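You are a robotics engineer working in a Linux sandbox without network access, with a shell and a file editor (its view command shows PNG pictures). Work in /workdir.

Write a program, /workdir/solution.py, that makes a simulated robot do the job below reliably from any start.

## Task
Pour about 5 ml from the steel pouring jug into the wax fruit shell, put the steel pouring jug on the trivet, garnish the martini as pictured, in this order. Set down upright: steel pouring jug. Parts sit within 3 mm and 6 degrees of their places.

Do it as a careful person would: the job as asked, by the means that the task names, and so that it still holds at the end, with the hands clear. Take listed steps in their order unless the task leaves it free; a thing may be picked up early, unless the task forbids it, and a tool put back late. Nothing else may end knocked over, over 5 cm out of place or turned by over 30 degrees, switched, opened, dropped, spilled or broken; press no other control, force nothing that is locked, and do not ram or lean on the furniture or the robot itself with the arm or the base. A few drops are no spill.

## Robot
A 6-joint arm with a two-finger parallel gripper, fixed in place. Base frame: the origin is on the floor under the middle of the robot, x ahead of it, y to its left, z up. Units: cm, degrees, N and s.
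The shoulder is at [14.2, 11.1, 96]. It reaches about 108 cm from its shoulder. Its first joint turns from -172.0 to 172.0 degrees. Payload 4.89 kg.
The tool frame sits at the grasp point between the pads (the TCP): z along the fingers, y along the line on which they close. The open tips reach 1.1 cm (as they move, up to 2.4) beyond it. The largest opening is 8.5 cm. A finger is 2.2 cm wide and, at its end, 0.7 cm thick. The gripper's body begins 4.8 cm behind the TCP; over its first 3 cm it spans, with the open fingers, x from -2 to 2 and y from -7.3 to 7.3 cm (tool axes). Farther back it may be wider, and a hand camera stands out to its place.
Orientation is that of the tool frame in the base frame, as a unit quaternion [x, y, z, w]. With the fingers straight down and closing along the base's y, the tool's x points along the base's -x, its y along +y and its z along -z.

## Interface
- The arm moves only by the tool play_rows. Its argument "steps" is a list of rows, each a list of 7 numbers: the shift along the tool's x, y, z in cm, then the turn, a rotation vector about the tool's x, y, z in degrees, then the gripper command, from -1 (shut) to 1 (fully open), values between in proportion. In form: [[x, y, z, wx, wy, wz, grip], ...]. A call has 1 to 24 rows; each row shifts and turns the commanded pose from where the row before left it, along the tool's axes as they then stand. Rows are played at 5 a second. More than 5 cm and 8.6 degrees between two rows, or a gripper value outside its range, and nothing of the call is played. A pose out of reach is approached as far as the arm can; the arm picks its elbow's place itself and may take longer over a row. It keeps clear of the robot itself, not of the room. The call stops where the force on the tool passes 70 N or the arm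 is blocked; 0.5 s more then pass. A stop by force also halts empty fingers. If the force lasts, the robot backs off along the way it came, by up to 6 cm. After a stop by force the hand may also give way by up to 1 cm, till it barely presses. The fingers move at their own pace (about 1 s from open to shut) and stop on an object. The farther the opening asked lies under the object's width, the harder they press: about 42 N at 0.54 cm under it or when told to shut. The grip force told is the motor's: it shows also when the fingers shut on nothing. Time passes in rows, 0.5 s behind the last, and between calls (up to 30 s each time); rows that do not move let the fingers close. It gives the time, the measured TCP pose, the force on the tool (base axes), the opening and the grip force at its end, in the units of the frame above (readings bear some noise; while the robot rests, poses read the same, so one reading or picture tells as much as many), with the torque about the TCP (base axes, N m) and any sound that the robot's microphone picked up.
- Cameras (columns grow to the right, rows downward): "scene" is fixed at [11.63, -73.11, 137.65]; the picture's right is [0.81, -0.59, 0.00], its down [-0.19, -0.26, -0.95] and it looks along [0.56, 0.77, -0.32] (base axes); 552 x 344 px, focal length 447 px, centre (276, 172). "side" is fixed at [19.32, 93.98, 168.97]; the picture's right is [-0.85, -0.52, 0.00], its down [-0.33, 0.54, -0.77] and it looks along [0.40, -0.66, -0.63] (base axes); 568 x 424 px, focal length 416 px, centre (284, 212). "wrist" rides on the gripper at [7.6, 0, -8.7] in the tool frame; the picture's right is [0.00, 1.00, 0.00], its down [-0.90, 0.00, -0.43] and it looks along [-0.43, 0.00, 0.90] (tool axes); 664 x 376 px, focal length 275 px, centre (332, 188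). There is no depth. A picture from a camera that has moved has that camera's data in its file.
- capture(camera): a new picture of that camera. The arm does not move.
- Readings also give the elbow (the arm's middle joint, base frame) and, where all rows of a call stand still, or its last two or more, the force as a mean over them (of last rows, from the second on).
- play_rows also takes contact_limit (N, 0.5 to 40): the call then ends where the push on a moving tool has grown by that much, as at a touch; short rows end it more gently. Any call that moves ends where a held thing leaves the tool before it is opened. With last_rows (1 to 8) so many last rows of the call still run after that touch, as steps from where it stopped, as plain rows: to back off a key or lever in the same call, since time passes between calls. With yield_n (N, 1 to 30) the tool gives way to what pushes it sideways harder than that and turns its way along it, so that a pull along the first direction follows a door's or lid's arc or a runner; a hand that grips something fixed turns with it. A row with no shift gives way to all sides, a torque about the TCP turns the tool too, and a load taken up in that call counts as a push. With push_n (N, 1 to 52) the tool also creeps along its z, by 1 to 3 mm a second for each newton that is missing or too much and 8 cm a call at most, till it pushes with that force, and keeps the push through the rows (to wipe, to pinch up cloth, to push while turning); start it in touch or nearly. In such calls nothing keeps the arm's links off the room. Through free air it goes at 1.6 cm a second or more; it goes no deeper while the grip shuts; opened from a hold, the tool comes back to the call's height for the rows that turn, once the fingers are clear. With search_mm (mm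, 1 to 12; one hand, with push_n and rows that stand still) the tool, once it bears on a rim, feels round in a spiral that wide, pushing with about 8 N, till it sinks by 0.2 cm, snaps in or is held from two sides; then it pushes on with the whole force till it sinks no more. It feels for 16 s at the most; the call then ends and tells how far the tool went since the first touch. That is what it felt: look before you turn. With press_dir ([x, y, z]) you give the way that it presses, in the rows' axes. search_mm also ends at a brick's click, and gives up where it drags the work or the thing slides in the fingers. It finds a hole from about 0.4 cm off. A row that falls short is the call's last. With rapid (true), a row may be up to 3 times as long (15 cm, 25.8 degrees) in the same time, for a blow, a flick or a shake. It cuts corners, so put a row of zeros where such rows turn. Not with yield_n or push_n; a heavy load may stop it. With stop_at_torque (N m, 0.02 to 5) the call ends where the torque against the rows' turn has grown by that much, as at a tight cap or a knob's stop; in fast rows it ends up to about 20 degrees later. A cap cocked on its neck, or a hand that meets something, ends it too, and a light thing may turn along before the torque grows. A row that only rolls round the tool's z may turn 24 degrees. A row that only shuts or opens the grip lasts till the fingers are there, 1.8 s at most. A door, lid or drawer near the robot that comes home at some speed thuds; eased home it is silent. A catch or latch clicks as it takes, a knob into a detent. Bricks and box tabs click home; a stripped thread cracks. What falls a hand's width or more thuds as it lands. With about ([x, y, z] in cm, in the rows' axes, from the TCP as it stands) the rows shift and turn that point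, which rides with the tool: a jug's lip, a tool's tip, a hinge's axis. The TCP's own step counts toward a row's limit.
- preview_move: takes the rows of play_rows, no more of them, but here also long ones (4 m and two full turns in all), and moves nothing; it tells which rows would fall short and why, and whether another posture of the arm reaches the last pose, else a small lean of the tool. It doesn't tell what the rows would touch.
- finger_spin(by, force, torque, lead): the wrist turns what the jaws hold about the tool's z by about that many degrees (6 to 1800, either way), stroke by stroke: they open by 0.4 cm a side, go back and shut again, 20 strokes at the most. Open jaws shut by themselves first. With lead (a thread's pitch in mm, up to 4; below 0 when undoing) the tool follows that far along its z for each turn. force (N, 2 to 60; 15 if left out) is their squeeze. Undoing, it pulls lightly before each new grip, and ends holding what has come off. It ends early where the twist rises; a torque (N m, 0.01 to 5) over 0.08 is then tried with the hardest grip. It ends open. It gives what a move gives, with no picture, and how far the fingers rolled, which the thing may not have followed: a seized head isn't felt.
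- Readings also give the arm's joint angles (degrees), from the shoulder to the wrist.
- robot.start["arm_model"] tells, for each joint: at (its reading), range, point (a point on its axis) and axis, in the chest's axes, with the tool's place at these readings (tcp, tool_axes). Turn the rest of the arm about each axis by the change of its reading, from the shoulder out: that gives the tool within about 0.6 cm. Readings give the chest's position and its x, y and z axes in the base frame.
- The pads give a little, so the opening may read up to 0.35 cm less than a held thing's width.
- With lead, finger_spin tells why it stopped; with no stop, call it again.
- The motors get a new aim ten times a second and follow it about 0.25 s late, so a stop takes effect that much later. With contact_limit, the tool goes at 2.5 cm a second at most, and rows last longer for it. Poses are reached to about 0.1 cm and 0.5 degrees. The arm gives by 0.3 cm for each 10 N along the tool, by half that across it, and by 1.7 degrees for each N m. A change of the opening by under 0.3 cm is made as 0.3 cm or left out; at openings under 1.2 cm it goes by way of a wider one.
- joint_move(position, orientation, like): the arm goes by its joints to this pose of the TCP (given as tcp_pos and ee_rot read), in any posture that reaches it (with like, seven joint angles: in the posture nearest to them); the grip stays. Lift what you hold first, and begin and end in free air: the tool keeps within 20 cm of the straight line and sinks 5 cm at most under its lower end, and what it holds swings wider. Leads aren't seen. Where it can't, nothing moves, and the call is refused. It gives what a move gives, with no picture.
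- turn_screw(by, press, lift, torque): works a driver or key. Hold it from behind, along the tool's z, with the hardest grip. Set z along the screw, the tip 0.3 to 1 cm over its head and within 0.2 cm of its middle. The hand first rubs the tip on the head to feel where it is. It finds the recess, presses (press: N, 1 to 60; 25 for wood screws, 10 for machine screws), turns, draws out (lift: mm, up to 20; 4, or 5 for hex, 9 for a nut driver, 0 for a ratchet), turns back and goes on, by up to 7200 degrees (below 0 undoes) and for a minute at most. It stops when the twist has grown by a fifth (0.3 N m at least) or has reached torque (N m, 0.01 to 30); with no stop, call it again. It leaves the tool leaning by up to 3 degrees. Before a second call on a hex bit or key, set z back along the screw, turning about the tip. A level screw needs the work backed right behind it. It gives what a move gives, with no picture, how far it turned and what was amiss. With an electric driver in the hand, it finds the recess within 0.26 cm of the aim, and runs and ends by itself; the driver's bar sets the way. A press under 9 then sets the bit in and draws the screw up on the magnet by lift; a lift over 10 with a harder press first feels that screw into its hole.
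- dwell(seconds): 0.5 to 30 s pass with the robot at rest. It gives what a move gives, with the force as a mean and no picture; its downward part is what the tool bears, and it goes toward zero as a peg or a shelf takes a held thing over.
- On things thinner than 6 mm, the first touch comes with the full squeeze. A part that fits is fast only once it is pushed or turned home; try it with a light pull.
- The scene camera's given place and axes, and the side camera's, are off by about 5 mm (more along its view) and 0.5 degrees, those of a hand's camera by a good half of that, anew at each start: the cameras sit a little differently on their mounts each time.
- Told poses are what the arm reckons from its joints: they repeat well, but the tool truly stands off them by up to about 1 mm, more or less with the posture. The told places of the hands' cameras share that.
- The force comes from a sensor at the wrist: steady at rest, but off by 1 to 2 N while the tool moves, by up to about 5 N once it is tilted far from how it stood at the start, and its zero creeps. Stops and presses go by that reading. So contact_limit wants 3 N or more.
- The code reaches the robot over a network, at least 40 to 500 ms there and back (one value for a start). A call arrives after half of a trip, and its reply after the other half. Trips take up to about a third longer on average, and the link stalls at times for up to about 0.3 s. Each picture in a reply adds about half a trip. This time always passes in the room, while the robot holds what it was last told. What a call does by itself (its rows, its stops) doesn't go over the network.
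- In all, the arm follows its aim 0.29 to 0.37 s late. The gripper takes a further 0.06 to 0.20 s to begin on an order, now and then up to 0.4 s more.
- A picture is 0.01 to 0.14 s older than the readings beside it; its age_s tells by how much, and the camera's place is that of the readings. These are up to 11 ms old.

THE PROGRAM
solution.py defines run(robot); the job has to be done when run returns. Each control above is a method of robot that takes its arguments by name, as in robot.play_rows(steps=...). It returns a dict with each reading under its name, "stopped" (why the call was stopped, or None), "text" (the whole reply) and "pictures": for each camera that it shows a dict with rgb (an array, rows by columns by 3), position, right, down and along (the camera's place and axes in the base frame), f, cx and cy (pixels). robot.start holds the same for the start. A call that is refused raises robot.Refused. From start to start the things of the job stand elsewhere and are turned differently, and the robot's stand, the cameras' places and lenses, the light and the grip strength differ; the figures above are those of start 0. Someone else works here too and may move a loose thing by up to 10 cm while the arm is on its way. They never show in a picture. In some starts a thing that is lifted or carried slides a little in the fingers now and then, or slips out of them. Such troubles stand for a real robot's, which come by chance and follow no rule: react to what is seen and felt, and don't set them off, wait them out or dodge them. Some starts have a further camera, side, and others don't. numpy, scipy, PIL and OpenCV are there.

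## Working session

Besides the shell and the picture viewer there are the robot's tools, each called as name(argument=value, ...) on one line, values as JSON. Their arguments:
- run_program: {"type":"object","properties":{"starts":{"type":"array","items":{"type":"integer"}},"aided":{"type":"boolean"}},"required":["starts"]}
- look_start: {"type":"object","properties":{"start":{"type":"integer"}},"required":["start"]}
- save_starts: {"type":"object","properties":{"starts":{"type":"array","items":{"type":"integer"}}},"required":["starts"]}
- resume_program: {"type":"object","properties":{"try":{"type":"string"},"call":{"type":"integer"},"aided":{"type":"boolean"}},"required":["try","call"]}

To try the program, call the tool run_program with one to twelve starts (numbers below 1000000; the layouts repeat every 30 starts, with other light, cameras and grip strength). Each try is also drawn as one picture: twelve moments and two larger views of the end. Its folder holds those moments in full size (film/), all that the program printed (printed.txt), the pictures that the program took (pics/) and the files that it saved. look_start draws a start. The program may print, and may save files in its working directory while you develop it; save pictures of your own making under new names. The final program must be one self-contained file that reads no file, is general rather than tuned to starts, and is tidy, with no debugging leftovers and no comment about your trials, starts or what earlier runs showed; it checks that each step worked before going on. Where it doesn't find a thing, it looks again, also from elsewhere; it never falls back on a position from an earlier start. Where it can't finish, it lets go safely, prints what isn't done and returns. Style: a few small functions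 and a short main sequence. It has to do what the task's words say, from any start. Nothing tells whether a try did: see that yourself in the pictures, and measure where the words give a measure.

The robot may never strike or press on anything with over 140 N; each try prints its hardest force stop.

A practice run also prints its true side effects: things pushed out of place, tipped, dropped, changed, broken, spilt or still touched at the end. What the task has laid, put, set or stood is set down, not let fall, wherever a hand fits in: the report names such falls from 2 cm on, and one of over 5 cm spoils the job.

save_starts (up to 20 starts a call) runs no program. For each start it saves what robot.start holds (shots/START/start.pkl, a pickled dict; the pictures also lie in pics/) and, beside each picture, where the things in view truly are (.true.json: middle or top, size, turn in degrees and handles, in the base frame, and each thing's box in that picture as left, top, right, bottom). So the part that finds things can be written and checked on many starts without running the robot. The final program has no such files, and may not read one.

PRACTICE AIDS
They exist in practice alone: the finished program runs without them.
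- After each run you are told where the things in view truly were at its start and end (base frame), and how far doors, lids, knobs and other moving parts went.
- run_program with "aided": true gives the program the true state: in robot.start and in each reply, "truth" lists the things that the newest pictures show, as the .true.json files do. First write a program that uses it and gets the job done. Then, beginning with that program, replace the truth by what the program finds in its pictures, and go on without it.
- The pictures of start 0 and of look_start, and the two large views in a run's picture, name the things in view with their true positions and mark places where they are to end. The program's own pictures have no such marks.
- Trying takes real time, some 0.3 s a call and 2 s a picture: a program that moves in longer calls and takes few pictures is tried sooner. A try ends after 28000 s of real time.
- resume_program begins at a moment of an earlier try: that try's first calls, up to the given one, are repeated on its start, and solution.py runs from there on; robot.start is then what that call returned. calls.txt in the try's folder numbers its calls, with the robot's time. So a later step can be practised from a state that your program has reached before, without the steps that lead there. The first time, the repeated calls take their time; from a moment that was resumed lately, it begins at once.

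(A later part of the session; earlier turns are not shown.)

```bash
cd /workdir && cat src/10_geom.py src/20_arm.py src/30_things.py
```

```text
import contextlib
import copy
import functools
import itertools
from dataclasses import dataclass, replace

import cv2
import numpy as np
from scipy import ndimage, optimize
from scipy.spatial.transform import Rotation

# ---------------------------------------------------------------- geometry (cm, degrees, 4 x 4 poses)

X, Y, Z = np.eye(3)


def unit(v):
    v = np.asarray(v, float)
    return v / np.maximum(np.linalg.norm(v, axis=-1, keepdims=True), 1e-9)


def pose(p=(0, 0, 0), R=np.eye(3)):
    T = np.eye(4)
    T[:3, :3], T[:3, 3] = R, p
    return T


def shift(x=0., y=0., z=0.):
    return pose((x, y, z))


def turn(axis, degrees=1.):
    return pose(R=cv2.Rodrigues(np.radians(np.asarray(axis, float) * degrees))[0])


def nudge(step):
    """The pose of a shift followed by a rotation vector."""
    return pose(step[:3]) @ turn(step[3:6])


def step_of(T):
    return np.r_[T[:3, 3], Rotation.from_matrix(T[:3, :3]).as_rotvec(degrees=True)]


def inv(T):
    return pose(-T[:3, :3].T @ T[:3, 3], T[:3, :3].T)


def apply(T, points):
    return np.asarray(points, float) @ T[:3, :3].T + T[:3, 3]


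def wrap(angle, period=360.):
    return (angle + period / 2) % period - period / 2


def bearing(v):
    return np.degrees(np.arctan2(v[1], v[0]))


def tilt_of(T):
    return np.degrees(np.arccos(np.clip(T[2, 2], -1, 1)))


def ring(radius, z=0., centre=(0, 0), n=48):
    a = np.linspace(0, 2 * np.pi, n, endpoint=False)
    return np.c_[centre[0] + radius * np.cos(a), centre[1] + radius * np.sin(a), np.full(n, z)]


def lathe(*profile, n=32):
    """Rings of the given (radius, z)."""
    return np.vstack([ring(radius, z, n=n) for radius, z in profile])


def block(xs, ys, zs):
    return np.array(list(itertools.product(xs, ys, zs)), float)


def balls(a, b, radius, end_radius=None):
    """A row of spheres (x, y, z, r) from a to b."""
    n = int(np.linalg.norm(np.subtract(b, a)) / max(radius, .5)) + 2
    return np.linspace([*a, radius], [*b, end_radius or radius], n)


def carried(T, spheres):
    return np.c_[apply(T, spheres[:, :3]), spheres[:, 3]]


def line(A, B, pace=1., extra_turn=0., eased=False):
    """Poses from A to B, one for each row; the turn about the vertical may go the other way round."""
    q = Rotation.from_matrix((B @ inv(A))[:3, :3]).as_quat()
    spin = wrap(2 * np.degrees(np.arctan2(q[2], q[3]))) + extra_turn
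    rest = step_of(inv(turn(Z, spin) @ A) @ B)[3:]
    rows = max(np.linalg.norm((B - A)[:3, 3]) / 4.5, np.hypot(spin, np.linalg.norm(rest)) / 7.6) / pace
    shares = np.linspace(0, 1, int(rows * (1.6 if eased else 1)) + 2)[1:]
    return [pose(A[:3, 3] + s * (B - A)[:3, 3], (turn(Z, spin * s) @ A @ turn(rest, s))[:3, :3])
            for s in (np.sin(shares * np.pi / 2) ** 2 if eased else shares)]


def apart(A, B):
    """The distance and the angle between two poses."""
    return np.linalg.norm(step_of(inv(A) @ B).reshape(2, 3), axis=1)


# ---------------------------------------------------------------- the arm's build

SHOULDER, UPPER_ARM, FOREARM, WRIST_SIDE, WRIST_STEP, HAND = np.array([6., 0, 96]), 42.5, 39.2, 13.4, 10., 24.2
JOINT_RANGE = np.array([[-160, -80, 16, -58, 16, -168], [160, 100, 152, 250, 164, 168]])
FULL_OPEN, TABLE = 8.5, 90.
FINGERS_DOWN = turn(Y, 180)


def joints(T):
    """The joint angles for a tool pose, elbow up; None if it is out of reach."""
    w = T[:3, 3] - HAND * T[:3, 2] - SHOULDER
    if np.hypot(w[0], w[1]) < 22:
        return None
    base = np.arctan2(w[1], w[0]) - np.arcsin(WRIST_SIDE / np.hypot(w[0], w[1]))
    c, s = np.cos(base), np.sin(base)
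    x, z, w = np.array([T[:3, 0], T[:3, 2], w]) @ [[c, -s, 0], [s, c, 0], [0, 0, 1]]
    pitch = np.arctan2(-z[0], -z[2])
    u = np.array([np.cos(pitch), 0, -np.sin(pitch)])
    j = w - WRIST_STEP * u
    c = (j[0] ** 2 + j[2] ** 2 - UPPER_ARM ** 2 - FOREARM ** 2) / (2 * UPPER_ARM * FOREARM)
    if abs(c) > 1:
        return None
    elbow = np.arccos(c)
    lift = np.arctan2(j[0], j[2]) - np.arctan2(FOREARM * np.sin(elbow), UPPER_ARM + FOREARM * c)
    roll = np.arctan2(np.linalg.det([x, u, z]), -x @ u)
    q = np.degrees([base, lift, elbow, lift + elbow - pitch, np.arccos(np.clip(z[1], -1, 1)), roll])
    return q if ((q > JOINT_RANGE[0]) & (q < JOINT_RANGE[1])).all() else None


def effort(A, B):
    """How far the joints turn between two tool poses, in whole turns."""
    a, b = joints(A), joints(B)
    return 1. if a is None or b is None else abs(a - b).max() / 360


def links(q):
    """The poses of the elbow and of the first wrist joint."""
    elbow = pose(SHOULDER) @ turn(Z, q[0]) @ turn(Y, q[1]) @ shift(z=UPPER_ARM) @ turn(Y, q[2])
    return elbow, elbow @ shift(z=FOREARM) @ turn(Y, -q[3])


def tip_reach(opening):
    """How far the finger tips lie beyond the TCP."""
    return np.sqrt(5.7 ** 2 - (opening / 2 - .6) ** 2) - 3.3


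FOREARM_BALLS = balls((0, .7, 0), (0, .7, FOREARM), 6.5, 5.5)
WRIST_BALLS = np.vstack([balls((0, -1, 0), (0, WRIST_SIDE, 0), 5.5), balls((-3, WRIST_SIDE, 0), (WRIST_STEP, WRIST_SIDE, 0), 5.3)])
BODY_BALLS = np.vstack([balls((0, 0, -12), (0, 0, -27), 4.4), balls((0, -2, -6.8), (0, 2, -6.8), 2.4),
                        balls((-4.4, 0, -9.9), (-4.4, 0, -11), 2.2), balls((4, 0, -12), (7, 0, -10.5), 1.2),
                        balls((8.2, -.6, -10.1), (8.2, .6, -10.1), 2.3)])


@functools.cache
def hand_balls(opening):
    tip, y = tip_reach(opening), opening / 2
    finger = np.vstack([balls((x, y + .38, tip - .38), (x, y + .55, tip - 3.6), .4, .58) for x in (-.7, .7)] +
                       [balls((x, y + 1.3, tip - 4.6), (x, y * .55 + 3.4, tip - 6.2), 1.3) for x in (-.8, .8)] +
                       [balls((0, y * .55 + 3.6, tip - 6.4), (0, y * .2 + 4.8, -8.6), 1.9)] +
                       [balls((x, y + .8, tip - 4.8), (x, 1.3, -7.5), 1.) for x in (-1, 1)])
    return np.vstack([BODY_BALLS, finger, finger * [1, -1, 1, 1]])


def slab(half_x, half_y, bottom, top, centre=(0, 0)):
    return [*centre, half_x, half_y, .01, .01, bottom, top]


def cone(bottom_radius, top_radius, bottom, top, centre=(0, 0)):
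    return [*centre, 0, 0, bottom_radius, top_radius, bottom, top]


def skin(solids):
    """Points on slabs and cones, as spheres of no size."""
    rings = [(ring(r0 + s * (r1 - r0), z0 + s * (z1 - z0), n=16 if r1 > 1 else 5), a, b, x, y)
             for x, y, a, b, r0, r1, z0, z1 in solids for s in np.linspace(0, 1, int((z1 - z0) / 2.5) + 2)]
    points = np.vstack([p + np.sign(p) * [a, b, 0] + [x, y, 0] for p, a, b, x, y in rings])
    return np.c_[points, np.zeros(len(points))]


class Space:
    """The table and the solids on it, given as (pose, solids) pairs."""

    def __init__(self, placed, table=TABLE):
        self.table = table
        frames = np.array([inv(T @ shift(*solid[:2])) for T, solids in placed for solid in solids]).reshape(-1, 4, 4)
        self.turns, self.shifts = frames[:, :3, :3], frames[:, :3, 3:]
        self.sizes = np.reshape([solid[2:] for _, solids in placed for solid in solids], (-1, 6)).T[:, :, None]

    def gap(self, spheres):
        x, y, z = (self.turns @ spheres[:, :3].T + self.shifts).transpose(1, 0, 2)
        a, b, r0, r1, z0, z1 = self.sizes
        level, flare = z.clip(z0, z1), (r1 - r0) / (z1 - z0)
        side = (np.hypot((abs(x) - a).clip(0), (abs(y) - b).clip(0)) - r0 - flare * (level - z0)) / np.hypot(1, flare)
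        distance = np.hypot(side.clip(0), z - level).min(0, initial=99)
        return (np.minimum(distance, spheres[:, 2] - self.table) - spheres[:, 3]).min()

    def room(self, T, opening, load=np.zeros((0, 4))):
        """How clear of the solids the arm and its load are at a tool pose; -9 if the robot can't take it."""
        q = joints(T)
        if q is None:
            return -9.
        elbow, wrist = links(q)
        hand = carried(T, np.vstack([hand_balls(round(opening, 1)), load]))
        x, y, z = apply(inv(elbow), hand[:, :3]).T
        from_forearm = (np.sqrt(x ** 2 + y ** 2 + (z - z.clip(0, FOREARM)) ** 2) - hand[:, 3]).min()
        if from_forearm < 5.5 or apply(elbow, WRIST_SIDE * Y)[0] < -12:
            return -9.
        return self.gap(np.vstack([carried(elbow, FOREARM_BALLS), carried(wrist, WRIST_BALLS), hand]))


# ---------------------------------------------------------------- the things, each in a frame at the middle of its foot

@dataclass(eq=False)
class Thing:
    name: str
    solids: list                # slabs and cones that cover it
    middle: tuple = (0, 0, 0)   # the point to look at
    looks: list = ()            # (shade, convex pieces) pairs
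    side_looks: list = ()       # the same when it lies or is seen from the side, where they differ
    held_looks: list = ()       # the same when it is in the hand
    yaws: list = (0,)           # the turns that tell its upright poses apart
    falls: list = ()            # the ways it lies when it has fallen over
    rolls: list = (0,)          # the turns about its y that leave it the same
    slack: tuple = (0, 0, 5)    # how freely it tilts and turns when upright
    play: tuple = ()            # how freely it then shifts and turns between the pads
    sunk: float = 0.            # how much of its foot a slot may hide
    size: float = 2.            # about half its width
    grips: list = ()            # (cost, tool pose, width)
    margin: float = .08         # how clear of other things the fingers must stay
    seat: "Seat" = None         # where it belongs
    seated: bool = False
    place: np.ndarray = None    # its pose in the room or, once seated, on its base
    home: np.ndarray = None     # its pose in the slot it was first taken from
    sure: bool = False          # whether a close look has borne the pose out

    @property
    def pose(self):
        return self.seat.base.pose @ self.place if self.seated else self.place

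    @pose.setter
    def pose(self, T):
        self.place = inv(self.seat.base.pose) @ T if self.seated else T

    def mark_seated(self, seated):
        T, self.seated = self.pose, seated
        self.pose = T

    def centre(self):
        return apply(self.pose, self.middle)

    def pieces(self):
        return [skin([solid])[:, :3] for solid in self.solids]


@dataclass
class Seat:
    base: Thing
    mouth: np.ndarray       # a thing's pose on the base as it begins to enter
    depth: float
    period: int = 15        # the turn after which it sits the same
    askew: float = 0.       # the cost of setting it down at other turns; 0 if it doesn't go in then
    look: tuple = ()        # the shade and the outline of a close-fitting hole, on the base
    radius: float = 0.      # half the length of a long or wide foot that goes into it
    lean: np.ndarray = None  # how the thing leans as it is let go, if not upright

    def pose(self, yaw=0., height=0.):
        """The thing's pose at a height over its seat."""
        return self.base.pose @ self.mouth @ turn(Z, yaw) @ shift(z=height - self.depth) @ (np.eye(4) if self.lean is None else self.lean)

    def yaws(self):
        misses = {yaw: abs(wrap(yaw, self.period)) for yaw in ALL_ROUND}
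        return [(self.askew * (miss > 0) * (1 + miss / 90), yaw) for yaw, miss in misses.items() if self.askew or not miss]


def grips(point, width, azimuths, leans, *depths, ideal=0.):
    """Ways to hold a thing with the finger tips a depth beyond a point, deep ones preferred; a positive lean raises the camera."""
    return [(abs(lean - ideal) / 40 + 3 * (max(depths) - depth),
             pose(point) @ turn(Z, azimuth) @ FINGERS_DOWN @ turn(Y, lean) @ shift(z=depth - tip_reach(width)), width)
            for azimuth in azimuths for lean in leans for depth in depths]


def flat_grips(height, width, azimuth, thickness, leans=(45, 60)):
    """Ways to pinch up a thing that lies flat, with one corner of the pads at a height up its side."""
    return [(3 + 5 * short + 2 * (lean == 90), shift(z=height) @ turn(Z, azimuth + half_turn) @ shift(side * (short - thickness / 2)) @
             FINGERS_DOWN @ turn(Y, side * lean) @ shift(-.79 * side, 0, -tip_reach(width)), width)
            for half_turn in (0, 180) for side in (1, -1) for lean in leans for short in (-.03, .04, .11, .18, .25)]


def petals(count, foot, reach, top):
    oval = ring(1, n=14)
    along = (1 + oval[:, 0]) / 2
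    petal = np.c_[.1 + (reach - .1) * along, .54 * oval[:, 1], foot + (top - foot) * along]
    return [apply(turn(Z, 360 / count * k), petal) for k in range(count)]


def swirl_lobes():
    profile = (1.58, .07), (1.75, .37), (1.71, .92), (1.22, 1.45), (.31, 2.07), (0, 2.07), (0, .07)
    lobe = np.array([apply(turn(Z, angle + 1 - 13 * z), [radius * share, 0, z])
                     for radius, z in profile for angle, share in ((-22.5, .83), (-8, .96), (0, 1), (8, .96), (22.5, .83))])
    return [apply(turn(Z, 45 * k), lobe) for k in range(8)]


def uneven_ring(radii, z):
    return ring(np.interp(np.linspace(0, len(radii), 48, endpoint=False), range(len(radii)), radii, period=len(radii)), z)


def rounded_plate(half_x, half_y, radius, z):
    corner = ring(radius, z, n=24)
    return corner + np.sign(corner[:, :2].round(6)) @ [[half_x - radius, 0, 0], [0, half_y - radius, 0]]


ALL_ROUND = range(0, 360, 15)
LIP = np.array([6., 0, 15.5])
BOARD_TOP, GARNISH_TOP, MARTINI_TOP, TRIVET_TOP, WICK_TOP = 1.8, 1.4, 15.9, 1.8, 8.4
JUG_RIM = "steel", [np.vstack([ring(5.2, 15.5, n=96), LIP + [0, .33, 0], LIP - [0, .33, 0]])]
MARTINI_FOOT = [("light", [ring(3.41, .22, n=64)]), ("±light", [lathe((3.7, 0), (3.7, .16), n=64)])]
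MARTINI_BOWL = [("yellow", [lathe((.55, 9), (3.9, 13.95))]), ("_grey", [lathe((3.9, 13.95), (4.7, MARTINI_TOP - .1))])]
SIGN_PLATE = "black", [block((-2.5, 2.5), (-.15, .15), (0, 4))]
SIGN_SLOT = "dark", [block((4.88, 10.14), (-4.4, -3.98), [BOARD_TOP - .09])]
STRAW_HOLE = "dark", [ring(.38, MARTINI_TOP - .04, (-1.2, 2.8), 16)]
LIME_SLOT = "dark", [block((-2.88, -2.12), (-2.47, .47), [MARTINI_TOP - .04])]
STRAW_BANDS = [lathe((.285, low), (.285, high), n=12) for low, high in zip([.06, *np.arange(1.3, 8)], [*np.arange(.7, 7), 7.94])]
SHELL_WALL = np.array([2.1, 2.04, 2, 2.1, 2.07, 2.22, 2.23, 2.05, 2.15, 2.16, 2.17, 2.11, 2.15, 2.17, 2.17, 2.13])
SHELL_MOUTH = np.array([1.47, 1.47, 1.42, 1.42, 1.47, 1.42, 1.26, 1.5, 1.43, 1.35, 1.34, 1.35, 1.35, 1.41, 1.41, 1.45])

jug = Thing(
    "steel pouring jug", [cone(5.2, 5.2, 0, 15.5), cone(.5, 1.4, 12.5, 15.5, (4.6, 0)), slab(2.3, 1.2, 3.2, 14.3, (-7.4, 0))], (0, 0, 15.5),
    [JUG_RIM, ("±steel", [np.array([[x, y, z] for x, z in ((-5.6, 13.8), (-7.4, 14.25), (-8.9, 13)) for y in (-1.2, 1.2)])])],
    held_looks=[JUG_RIM, ("yellow", [ring(4.95, .9)])], yaws=range(0, 360, 6), play=(.15, .05, .1, 1, 1.5, 2), size=6,
    grips=[grip for side in (1, -1) for grip in grips(apply(turn(Z, side * 143), (5.1, 0, 13.8)), .6, [side * 233], [40], 1.9)])
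shell = Thing(
    "wax fruit shell", [cone(1.7, 2.2, 0, 2.1)], (0, 0, 2),
    [("grey", [np.vstack([uneven_ring(SHELL_WALL * share, z) for share, z in ((.75, .2), (.91, .8), (1, 1.5), (1, 1.98))])]),
     ("dark", [uneven_ring(SHELL_MOUTH, 2.07)])],
    yaws=range(0, 360, 20), grips=grips((0, 0, 1.5), 4.2, ALL_ROUND, (0, -10, 10), .3))
trivet = Thing("trivet", [cone(9, 9, 0, TRIVET_TOP)], (0, 0, TRIVET_TOP), [("steel", [lathe((8.9, .9), (8.9, TRIVET_TOP))])], slack=(0, 0, 0), size=9)
board = Thing(
    "serving board", [slab(12, 7, 0, BOARD_TOP)], (0, 0, BOARD_TOP),
    [("±brown", [rounded_plate(12, 7, 1.5, BOARD_TOP - .07)]), ("dark", [ring(.24, BOARD_TOP - .09, (.82, -4.03), 16)]), SIGN_SLOT],
    yaws=range(0, 360, 4), size=10)
martini = Thing(
    "martini candle",
    [cone(3.7, 3.7, 0, .4), cone(.4, .4, 0, 9), cone(.7, 3.8, 8.7, 13.5), cone(3.8, 4.85, 13.5, 16.4), cone(.1, .1, 16, 17.1)], (0, 0, 14),
    [("light", [ring(4.5, MARTINI_TOP)]), LIME_SLOT, STRAW_HOLE, ("±dark", [ring(1.6, MARTINI_TOP - .04, (2.4, 0))]),
     ("_yellow", [lathe((.7, 9), (3.87, 13.8))])],
    MARTINI_BOWL, MARTINI_FOOT, range(0, 360, 10), [turn(Y, 86)], play=(.03, .02, .03, .2, 1, .2), size=5,
    grips=grips((0, 0, 6), .76, ALL_ROUND, (-56, -62, -68, 70, 80, 90), 1.5, ideal=-64))
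shot = Thing(
    "shot glass candle", [cone(1.85, 2.15, 0, 5.75), cone(.1, .1, 5.7, WICK_TOP)], (0, 0, 4.5),
    [("pink", [ring(2.16, 5.72)]), ("_pink", [lathe((1.79, .84), (2.1, 5.4))]), ("mint", [lathe((.105, 5.9), (.105, WICK_TOP - .04), n=8)])],
    [("pink", [lathe((1.78, .84), (2.08, 5.7))])],
    falls=[turn(Y, 86)], slack=(.3, .3, 0), size=2.5,
    grips=grips((0, 0, 4.6), 4.2, ALL_ROUND, (0, -20, 20, -45, 45, -60, 60, 72, 82), 1.1, .5) +
    grips((0, 0, 3.3), 4.05, (0, 15, 165, 180, 195, 345), (-45, 45, -60, 60, 72), 1.1, .5))
swirl = Thing(
    "wax cream swirl", [cone(1.6, 1.6, 0, .9), cone(1.6, .3, .9, 2)], (0, 0, 1), [("pale", swirl_lobes()), ("dark", [ring(.17, 2, n=12)])],
    yaws=(0, 15, 30), falls=[turn(Y, 35) @ turn(Z, roll) for roll in (0, 22)], grips=grips((0, 0, .6), 3.3, ALL_ROUND, (0, -10, 10, -20, 20, -35, 35, -50, 50), .35, .1))
blossom = Thing(
    "wax jasmine blossom", [cone(.17, .17, 0, 2.6), cone(.4, 1.8, 2.6, 3.4), cone(1.8, 1.3, 3.4, 4)], (0, 0, 3),
    [("grey", petals(6, 2.7, 1.86, 3.45) + [lathe((.2, 2.85), (1.08, 3.8), n=12)]), ("_green", [lathe((.1, 0), (.16, .12), (.16, 2.55), n=12)]),
     ("yellow", [lathe((.37, 3.15), (.18, 3.6), n=12)])],
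    yaws=range(0, 60, 15), falls=[turn(Y, tilt) @ turn(Z, roll) for tilt in (43, 65) for roll in (0, 30)], slack=(3, 3, 8), sunk=1.1,
    grips=grips((0, 0, 3.45), 3.5, ALL_ROUND, range(-45, 61, 15), .8, .5, ideal=-20) +
    grips((0, 0, 3.45), 3.5, ALL_ROUND, [-60], .8, .5, ideal=90))
sign = Thing(
    "name sign", [slab(2.5, .15, 0, 4)], (0, 0, 2.5), [SIGN_PLATE],
    [SIGN_PLATE, ("light", [block((-2.1, 2.1), [.15], (2.93, 3.43))]), ("yellow", [block((-1.85, 1.85), [.15], (1.6, 2.33))])],
    yaws=range(0, 180, 12), falls=[turn(X, 90)], slack=(2, 2, 5), sunk=1., size=2.5, margin=-.03,
    grips=grips((0, 0, 2.8), .3, (0, 180), (0, -15, 15, -30, 30), .7) + flat_grips(3.1, 5., 90, .3, (45, 60, 90)))
lime = Thing(
    "wax lime slice", [slab(1.7, .3, 0, 3.4)], (0, 0, 1.7),
    [("green", [apply(shift(z=1.7) @ turn(X, 90), lathe((1.68, -.2), (1.68, .2), (1.45, -.36), (1.45, .36)))])],
    yaws=range(0, 180, 15), falls=[turn(X, 90)], rolls=ALL_ROUND, slack=(2, 0, 5), sunk=.7, margin=0.,
    grips=grips((0, 0, 2.3), .6, (0, 180), (0, -15, 15, -30, 30), .6) + flat_grips(2.2, 3.4, 90, .6))
straw = Thing(
    "striped wax straw", [cone(.3, .3, 0, 8)], (0, 0, 4),
    [("red", STRAW_BANDS[1::2]), ("red", STRAW_BANDS[::2])], [("red", STRAW_BANDS), ("red", STRAW_BANDS[::7]), ("violet", [np.vstack(STRAW_BANDS)])],
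    falls=[turn(Y, 90)], rolls=(0, 180), slack=(3, 3, 0), sunk=1.2, margin=0.,
    grips=grips((0, 0, 6.2), .6, ALL_ROUND, (0, -20, -45, 15), 1.4, ideal=-15) + flat_grips(5.5, .6, 0, .6))
garnish_board = Thing(
    "garnish board", [slab(12, 12, 0, GARNISH_TOP)], (0, 0, GARNISH_TOP), [("straw", [rounded_plate(12, 12, 1, GARNISH_TOP)])],
    yaws=range(0, 90, 4), size=12)
leaflet = Thing(
    "leaflet", [slab(7 - .22 * z, 21.2, z, z + 3, (7 + .22 * z, 0)) for z in range(0, 27, 3)], (1, 0, 2),
    [("pale", [apply(turn(Y, 24), block([0], (-21, 21), (0, 29.7)))])], yaws=range(-12, 13, 2), size=12)
workshop = Thing(  # the fittings round the work, from the trivet's place
    "workshop", [slab(13, 20, 0, 14, (11, -33)), slab(40, 20, 0, 3, (0, -30)), slab(10, 20, 0, 24, (24, -15)), slab(10, 99, 0, 80, (42, 50)),
                 slab(7.5, 1.8, 0, 1.6, (.4, 32)), slab(11, 9, 0, 3, (1.5, 108)), slab(20, 20, 0, 16, (24, 137)), slab(20, 20, 0, 6, (9, 147))])

jug.seat = Seat(trivet, shift(z=TRIVET_TOP), 0)
martini.seat = Seat(board, shift(-6, 1.2, BOARD_TOP), .58, 360, 3, ("dark", [ring(3.8, BOARD_TOP - .15, (-6, 1.2), 64)]), 3.7)
shot.seat = Seat(board, shift(6, 3, BOARD_TOP), .7, look=("dark", [ring(1.9, BOARD_TOP - .15, (6, 3))]), radius=1.8)
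swirl.seat = Seat(shot, shift(z=WICK_TOP), 2.7)
blossom.seat = Seat(board, shift(.82, -4.03, BOARD_TOP), 1.2, 60, .3, ("dark", [ring(.29, BOARD_TOP, (.82, -4.03), 16)]))
sign.seat = Seat(board, shift(7.51, -4.19, BOARD_TOP), 1., 180, look=SIGN_SLOT, radius=2.5)
straw.seat = Seat(martini, shift(-1.2, 2.8, MARTINI_TOP), 1.9, look=STRAW_HOLE)
lime.seat = Seat(martini, shift(-2.5, -1, MARTINI_TOP) @ turn(Z, 90), .7, 180, look=LIME_SLOT)
shell.seat = Seat(martini, shift(2.4, 0, MARTINI_TOP), .3, 360, .2)
GARNISH = [martini, shot, swirl, blossom, sign, straw, lime, shell]
LOOSE = [jug, *GARNISH]
THINGS = LOOSE + [board, trivet, garnish_board, leaflet, workshop]
UNSEEN = [(shift(130, 0, TABLE), [slab(105, 200, 0, 19)])]    # where the tall things may be till they are found


def space(*without):
    """What the arm must keep clear of."""
    return Space(placed(*without) + UNSEEN)


def placed(*without):
    return [(thing.pose, thing.solids) for thing in THINGS if thing.pose is not None and thing not in without]


def rested(thing, T):
    """A pose of a thing, raised or lowered onto what it would rest on there."""
    if tilt_of(T) > 15:
        lowest = apply(T, np.vstack(thing.pieces()))[:, 2].min()
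        return shift(z=np.clip(lowest, TABLE - .2, TABLE + BOARD_TOP) - lowest) @ T
    level, foot = TABLE, np.array([[T[0, 3], T[1, 3], TABLE + .5, 0]])
    for base, top in ((garnish_board, GARNISH_TOP - thing.sunk), (board, BOARD_TOP), (trivet, TRIVET_TOP)) if thing.seat else ():
        if base.pose is not None and Space([(base.pose, base.solids)], 0).gap(foot) == 0:
            level = TABLE + top
    if thing.seat and thing.seat.base.pose is not None and np.linalg.norm((thing.seat.pose() - T)[:2, 3]) < 1.2:
        level = thing.seat.pose()[2, 3]
    return shift(z=level - T[2, 3]) @ T
```

```bash
cd /workdir && cat src/40_hand.py src/70_pour.py src/80_main.py
```

```text
# ---------------------------------------------------------------- moving and looking

class Trouble(Exception):
    """A step did not work."""


class Arm:
    """The robot, with what it holds (held), that thing's pose in the tool frame (hold) and the tool pose that took it (taken)."""

    def __init__(self, robot):
        self.robot, self.asked, self.mount = robot, FULL_OPEN, MOUNT
        self.held = self.hold = self.taken = None
        self.note(robot.start)
        self.aim = self.tool
        self.picture_offset = pose((self.tool - told_tool(robot.start["pictures"]["wrist"]))[:3, 3])

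    def note(self, reading):
        self.reading, self.opening = reading, float(np.clip(reading["opening"], 0, FULL_OPEN))
        self.tool = pose(reading["tcp_pos"], Rotation.from_quat(reading["ee_rot"]).as_matrix())

    def play(self, path, **options):
        """Follow a list of poses. Tells whether the arm came through without a stop."""
        for part in (path[i:i + 24] for i in range(0, len(path), 24)):
            rows = [[*map(float, step_of(inv(a) @ b)), self.asked / FULL_OPEN * 2 - 1] for a, b in zip([self.aim] + part, part)]
            self.note(self.robot.play_rows(steps=rows, **options))
            if self.reading["stopped"] or "out of reach" in self.reading["text"]:
                self.aim = self.tool
                return False
            lag = step_of(inv(part[-1]) @ self.tool)
            self.aim = part[-1] @ nudge(lag / 4 / max(1, np.linalg.norm(lag[:3])))
        return True

    def move(self, T, pace=1., **options):
        return self.play(line(self.aim, T, pace, eased=True), **options)

    def grip(self, opening):
        self.asked = float(np.clip(opening, 0, FULL_OPEN))
        self.play([self.aim])

    def grips(self):
        return self.reading["gripper_force"] > 8 and self.opening > max(.1, self.asked + .1)

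    def look(self):
        picture = self.robot.capture(camera="wrist")["pictures"]["wrist"]
        view = View(picture, self.picture_offset @ told_tool(picture), self.opening, self.mount)
        view.held, view.hold = self.held, self.hold
        return view

    def load(self):
        return carried(self.hold, skin(self.held.solids)) if self.held else np.zeros((0, 4))

    def travel(self, T, pace=1.):
        """Go to a pose by a way that is clear."""
        legs = route(self.aim, T, self.opening, self.load(), space(self.held), pace, self.held not in (jug, shell, martini))
        if legs is None:
            raise Trouble("no clear way for the arm")
        if not all(self.play(part) for part in (legs if self.held else [sum(legs, [])])):
            raise Trouble("the arm was held up on its way")


def raised(T, back, height):
    """A pose drawn back and lifted, and brought nearer if it is out of easy reach then."""
    T = T @ shift(z=-back)
    T, inward = shift(z=max(0, height - T[2, 3])) @ T, unit((SHOULDER - apply(T, -HAND * Z)) * [1, 1, 0])
    options = (pose(inward * way) @ T for way in range(0, 30, 2))
    return next((P for P in options if joints(P) is not None and joints(P)[2] > 28), T)


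def detours(A, B, leg, tilting):
    """Lists of poses from A to B: plain ones first, then ones found by growing random ways out from both ends."""
    yield [A, B]
    for height, back in itertools.product((0, 101, 106, 112, 118), (0, 5, 11)):
        yield [A, raised(A, back, height), raised(B, back, height), B]
    dice, trees = np.random.default_rng(), ([[A]], [[B]])
    for side in (0, 1) * 500:
        way, size = trees[side][int(len(trees[side]) * dice.random() ** .6)], dice.choice((2, 5, 9))
        twist = turn(dice.normal(size=3) * (tilting, tilting, 3) * size)
        T = pose(way[-1][:3, 3] + dice.normal((-.2, 0, .5 * (way[-1][2, 3] < 118)), 1) * size, (twist @ way[-1])[:3, :3])
        if leg(way[-1], T) is not None:
            trees[side].append(way + [T])
            other = min(trees[1 - side], key=lambda other: apart(other[-1], T) @ (1, .3))
            yield (way + [T] + other[::-1])[::1 - 2 * side]


def route(A, B, opening, load, obstacles, pace, tilting):
    """Legs (lists of poses) of a clear way from A to B, or None."""
    ends, known = [obstacles.room(T, opening, load) - .15 for T in (A, B)], {}

    def clear(T):
        need = min(1.2, *(end + np.linalg.norm((T - P)[:3, 3]) / 12 for end, P in zip(ends, (A, B))))
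        return obstacles.room(T, opening, load) > max(need, -5)

    def leg(a, b):
        key = a.tobytes() + b.tobytes()
        if key not in known:
            turns = (0, 360, -360) if effort(a, b) > .3 else (0,)
            known[key] = next((line(a, b, pace, extra, eased=len(load) > 0) * int(apart(a, b).max() > .01)
                               for extra in turns if all(map(clear, line(a, b, .6, extra)[::-1]))), None)
        return known[key]

    for way in detours(A, B, leg, tilting):
        if all(leg(a, b) is not None for a, b in itertools.pairwise(way)):
            legs = []
            while len(way) > 1:
                skip = next(k for k in range(len(way) - 1, 0, -1) if leg(way[0], way[k]) is not None)
                legs, way = legs + [leg(way[0], way[skip])], way[skip:]
            return legs


def viewpoints(arm, centre, distance, bearings, subject=None, azimuths=range(0, 360, 30)):
    """Clear tool poses of one orientation that show a point at the given places in the picture (degrees right and down)."""
    obstacles, load, screens = space(arm.held), arm.load(), Space(placed(arm.held, subject, workshop))
    eyes = -apply(MOUNT, unit(np.c_[np.tan(np.radians(bearings)), np.ones(len(bearings))])[:, None] * (distance + np.c_[[0, 3, 7, 12, 20]]))
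    options = []
    for azimuth, lean, sway in itertools.product(azimuths, (0, -20, 20, -40, 40), (0, -20, 20, -35, 35)):
        facing = pose(centre) @ turn(Z, azimuth) @ FINGERS_DOWN @ turn(Y, lean) @ turn(X, sway)
        cameras = apply(facing, eyes[:, 0] + MOUNT[:3, 3])
        hidden = np.mean([screens.gap(balls(centre + 2.5 * unit(camera - centre), camera, .8)) < 0 for camera in cameras])
        cost = 3 * effort(arm.aim, facing @ pose(eyes[0, 0])) + (abs(lean) + abs(sway)) / 50 + 4 * hidden
        options += [(cost + 1.3 * k, [facing @ pose(eye) for eye in eyes[:, k]]) for k in range(5)]
    for _, poses in sorted(options, key=lambda option: option[0]):
        if all(obstacles.room(T, arm.opening, load) > 1.2 for T in poses):
            return poses
    raise Trouble("no place to look from")


def views_from(arm, poses, pace=1.):
    views = []
    for T in poses:
        arm.travel(T, pace)
        views.append(arm.look())
    return views


def views_on_arrival(arm, T, pace=1.):
    """Go to a pose, looking from both sides of it on the way and from the pose itself."""
    obstacles, load = space(arm.held), arm.load()
    sides = sorted((shift(z=1.5) @ T @ shift(-2, side) for side in (-6, 6)), key=lambda P: apart(arm.aim, P)[0])
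    return views_from(arm, [P for P in sides if obstacles.room(P, arm.opening, load) > .8] + [T], pace)


# ---------------------------------------------------------------- pouring

LEVELS = np.arange(.35, 2.05, .02)
RADII = np.interp(LEVELS, (.35, .6, .9, 1.1, 1.5, 1.8, 2.05), (.4, .8, 1.08, 1.18, 1.3, 1.36, 1.41))
VOLUMES = np.cumsum(np.pi * RADII ** 2 * .02)
ENOUGH, READY_TILT, FIRST_TILT, LAST_TILT = 4.6, 68., 79., 92.


def follow_lip(arm, view):
    """Correct the tipped jug's place in the hand by where the view shows its lip."""
    T, looks = view.tool @ arm.hold, [("blue", JUG_RIM[1])]
    guess = scan(looks, T, [view], lattice(1.1, .08, view.camera[:3, :2].T), 2)[1]
    stay, slid = (refine(looks, P, [view], [.15, .15, .15, 1, 1, 1], (4, 3, 2, 2)) for P in (T, guess))
    support, seen = best([(stay[0] + .04, stay[1]), slid])[0]
    slide, ray = apply(seen, LIP) - apply(T, LIP), unit(apply(T, LIP) - view.camera[:3, 3])
    log("lip", support, slide - ray * (slide @ ray), slide @ ray)
    if not arm.grips() or support < LEAST_SUPPORT * .8 or np.linalg.norm(np.cross(slide, ray)) > 1:
        raise Trouble(f"the {jug.name} has slid in the fingers")
    arm.hold = view.hold = inv(view.tool) @ pose(slide - ray * (slide @ ray)) @ T
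    return view


def wall_colours(view):
    """How yellow the shell's inner wall is, level by level, where the view shows it."""
    view = view.behind(view.tool @ view.hold, JUG_RIM[1])
    support, T = refine(shell.looks, shell.pose, [view], [.1, .1, .02, 0, 0, 0])
    if support < LEAST_SUPPORT * .7:
        raise Trouble(f"the {shell.name} is not where it was")
    wall, eye = np.array([ring(r, z) for r, z in zip(RADII, LEVELS)]), apply(inv(T), view.camera[:3, 3])
    mouth = wall + (eye - wall) * ((2.1 - wall[..., 2:]) / (eye[2] - wall[..., 2:]))
    uv = view.project(apply(T, wall))
    shown = (np.linalg.norm(mouth[..., :2], axis=-1) < 1.25) & (sample(view.free, uv) > .9)
    return np.where(shown, sample(view.shade("yellow", 1.2), uv), np.nan)


class Gauge:
    """Tells the wax in the shell (ml) by the level up to which its wall has turned yellow."""
    empty = None

    def read(self, view):
        colours = wall_colours(view)
        self.empty = np.nanmedian(colours) if self.empty is None else self.empty
        votes = np.cumsum(np.nansum(np.tanh((colours - self.empty - .12) / .06), axis=1))
        return VOLUMES[votes.argmax()] if votes.max() > 10 else 0.


def over_shell(heading, side, tilt, above=0.):
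    """The jug's pose with its lip over the shell, rolled so that the camera sees past it."""
    height = max(3.1, .8 + LIP[2] * np.cos(np.radians(tilt)) - .45 * np.sin(np.radians(tilt))) + above
    lip = shift(-.25 + (above > 0) * min(4, .7 * (height - 3.1)), side * .75, height)
    return pose(shell.pose[:3, 3]) @ turn(Z, heading) @ lip @ turn(Y, tilt) @ turn(Z, side * 18) @ pose(-LIP)


def plan_pour():
    """The grip on the jug's rim, the side it is on and the heading to pour in."""
    obstacles, reach, options = space(jug), access(jug), []
    for (_, grip, width), side in zip(jug.grips, (1, -1)):
        load = carried(inv(grip), skin(jug.solids))
        for heading in ALL_ROUND if reach(jug.pose @ grip, width) > .3 else ():
            stages = (0, 2.5), (35, 2.5), (READY_TILT, 2.5), (FIRST_TILT - 3,), (86,)
            if all(obstacles.room(over_shell(heading, side, *stage) @ grip, width, load) > .3 for stage in stages):
                options.append((-abs(wrap(heading - bearing(shell.centre() - jug.centre()))), grip, width, side, heading))
    if not options:
        raise Trouble("no room to pour")
    return best(options)[0][1:]


def dribble(arm, tool, gauge):
    """Tip the jug in short nods, a little farther each time, till the shell holds enough."""
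    def measure():
        return gauge.read(follow_lip(arm, arm.look()))
    tilt, sag, poured = FIRST_TILT, 0., [measure()]
    while poured[-1] < ENOUGH or measure() < ENOUGH - .2:
        if tilt > LAST_TILT or not arm.play([tool(tilt - less) for less in [1.5] + [0] * 5 + [1.5] + [3] * 5]):
            raise Trouble("the pour was cut short")
        poured.append(measure())
        log("nod", tilt, poured[-1])
        if poured[-1] < poured[0] + .35:
            tilt += .25 if poured[0] else .2 if poured[-1] else .4
            continue
        if poured[-1] < poured[-4:][0] + .3:    # the flow has dried up: the jug sags between the pads
            sag = min(sag + .03, .15)
        tilt += sag + np.clip(.11 - .1 * (poured[-1] - poured[-2]), -.05, .08)


def pour(arm, gauge):
    def tool(tilt, above=0.):
        return over_shell(heading, side, tilt, above) @ inv(arm.hold)

    def swing(start, end):
        return arm.play([tool(start + (end - start) * share, 2.5) for share in np.sin(np.linspace(0, np.pi / 2, 24)[1:]) ** 2])
    for thing in trivet, shell, jug:
        locate(arm, thing)
    grip, width, side, heading = plan_pour()
    pick(arm, jug, grip, width)
    fit_hold(arm, views_from(arm, [tool(0, 2.5)], PACE[jug]))
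    try:
        if not (arm.move(tool(0, 2.5), .3) and swing(0, READY_TILT)):
            raise Trouble("the pour was cut short")
        wall_colours(follow_lip(arm, arm.look()))
        arm.move(tool(FIRST_TILT - 3), .3)
        dribble(arm, tool, gauge)
    finally:
        tilt = min(READY_TILT, tilt_of(arm.aim @ arm.hold))
        arm.move(tool(tilt, 2.5), .3)
        swing(tilt, 0)


def park_jug(arm):
    if arm.held:
        fit_hold(arm, [arm.look()])
        reach, tools = access(jug, trivet), {yaw: jug.seat.pose(yaw) @ inv(arm.hold) for yaw in ALL_ROUND}
        insert(arm, jug.seat, max(tools, key=lambda yaw: min(reach(tools[yaw], arm.opening), 1.5) - effort(arm.aim, tools[yaw])))
    put_back(arm)
    assemble(arm, jug)


# ---------------------------------------------------------------- the job

def attempt(arm, step, *arguments):
    """Do a step, beginning it anew after trouble. Tells whether it was done."""
    for _ in range(3):
        try:
            step(arm, *arguments)
            return True
        except (Trouble, arm.robot.Refused) as trouble:
            print(trouble)
            put_back(arm)
    return False


def clear_away(arm):
    arm.travel(shift(45, 20, 125) @ FINGERS_DOWN)


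def run(robot):
    arm = Arm(robot)
    steps = [("finding the things", survey), ("calibrating the camera", calibrate),
             ("pouring the wax", pour, Gauge()), ("putting the jug on the trivet", park_jug), ("finding the parts", survey_garnish),
             *((f"standing up the {thing.name}", stand_up, thing) for thing in (shot, swirl)),
             *((f"placing the {thing.name}", assemble, thing) for thing in GARNISH)]
    while steps and attempt(arm, *steps[0][1:]):
        steps.pop(0)
    attempt(arm, clear_away)
    print("Not done: " + ", ".join(step[0] for step in steps) if steps else "Done.")
```

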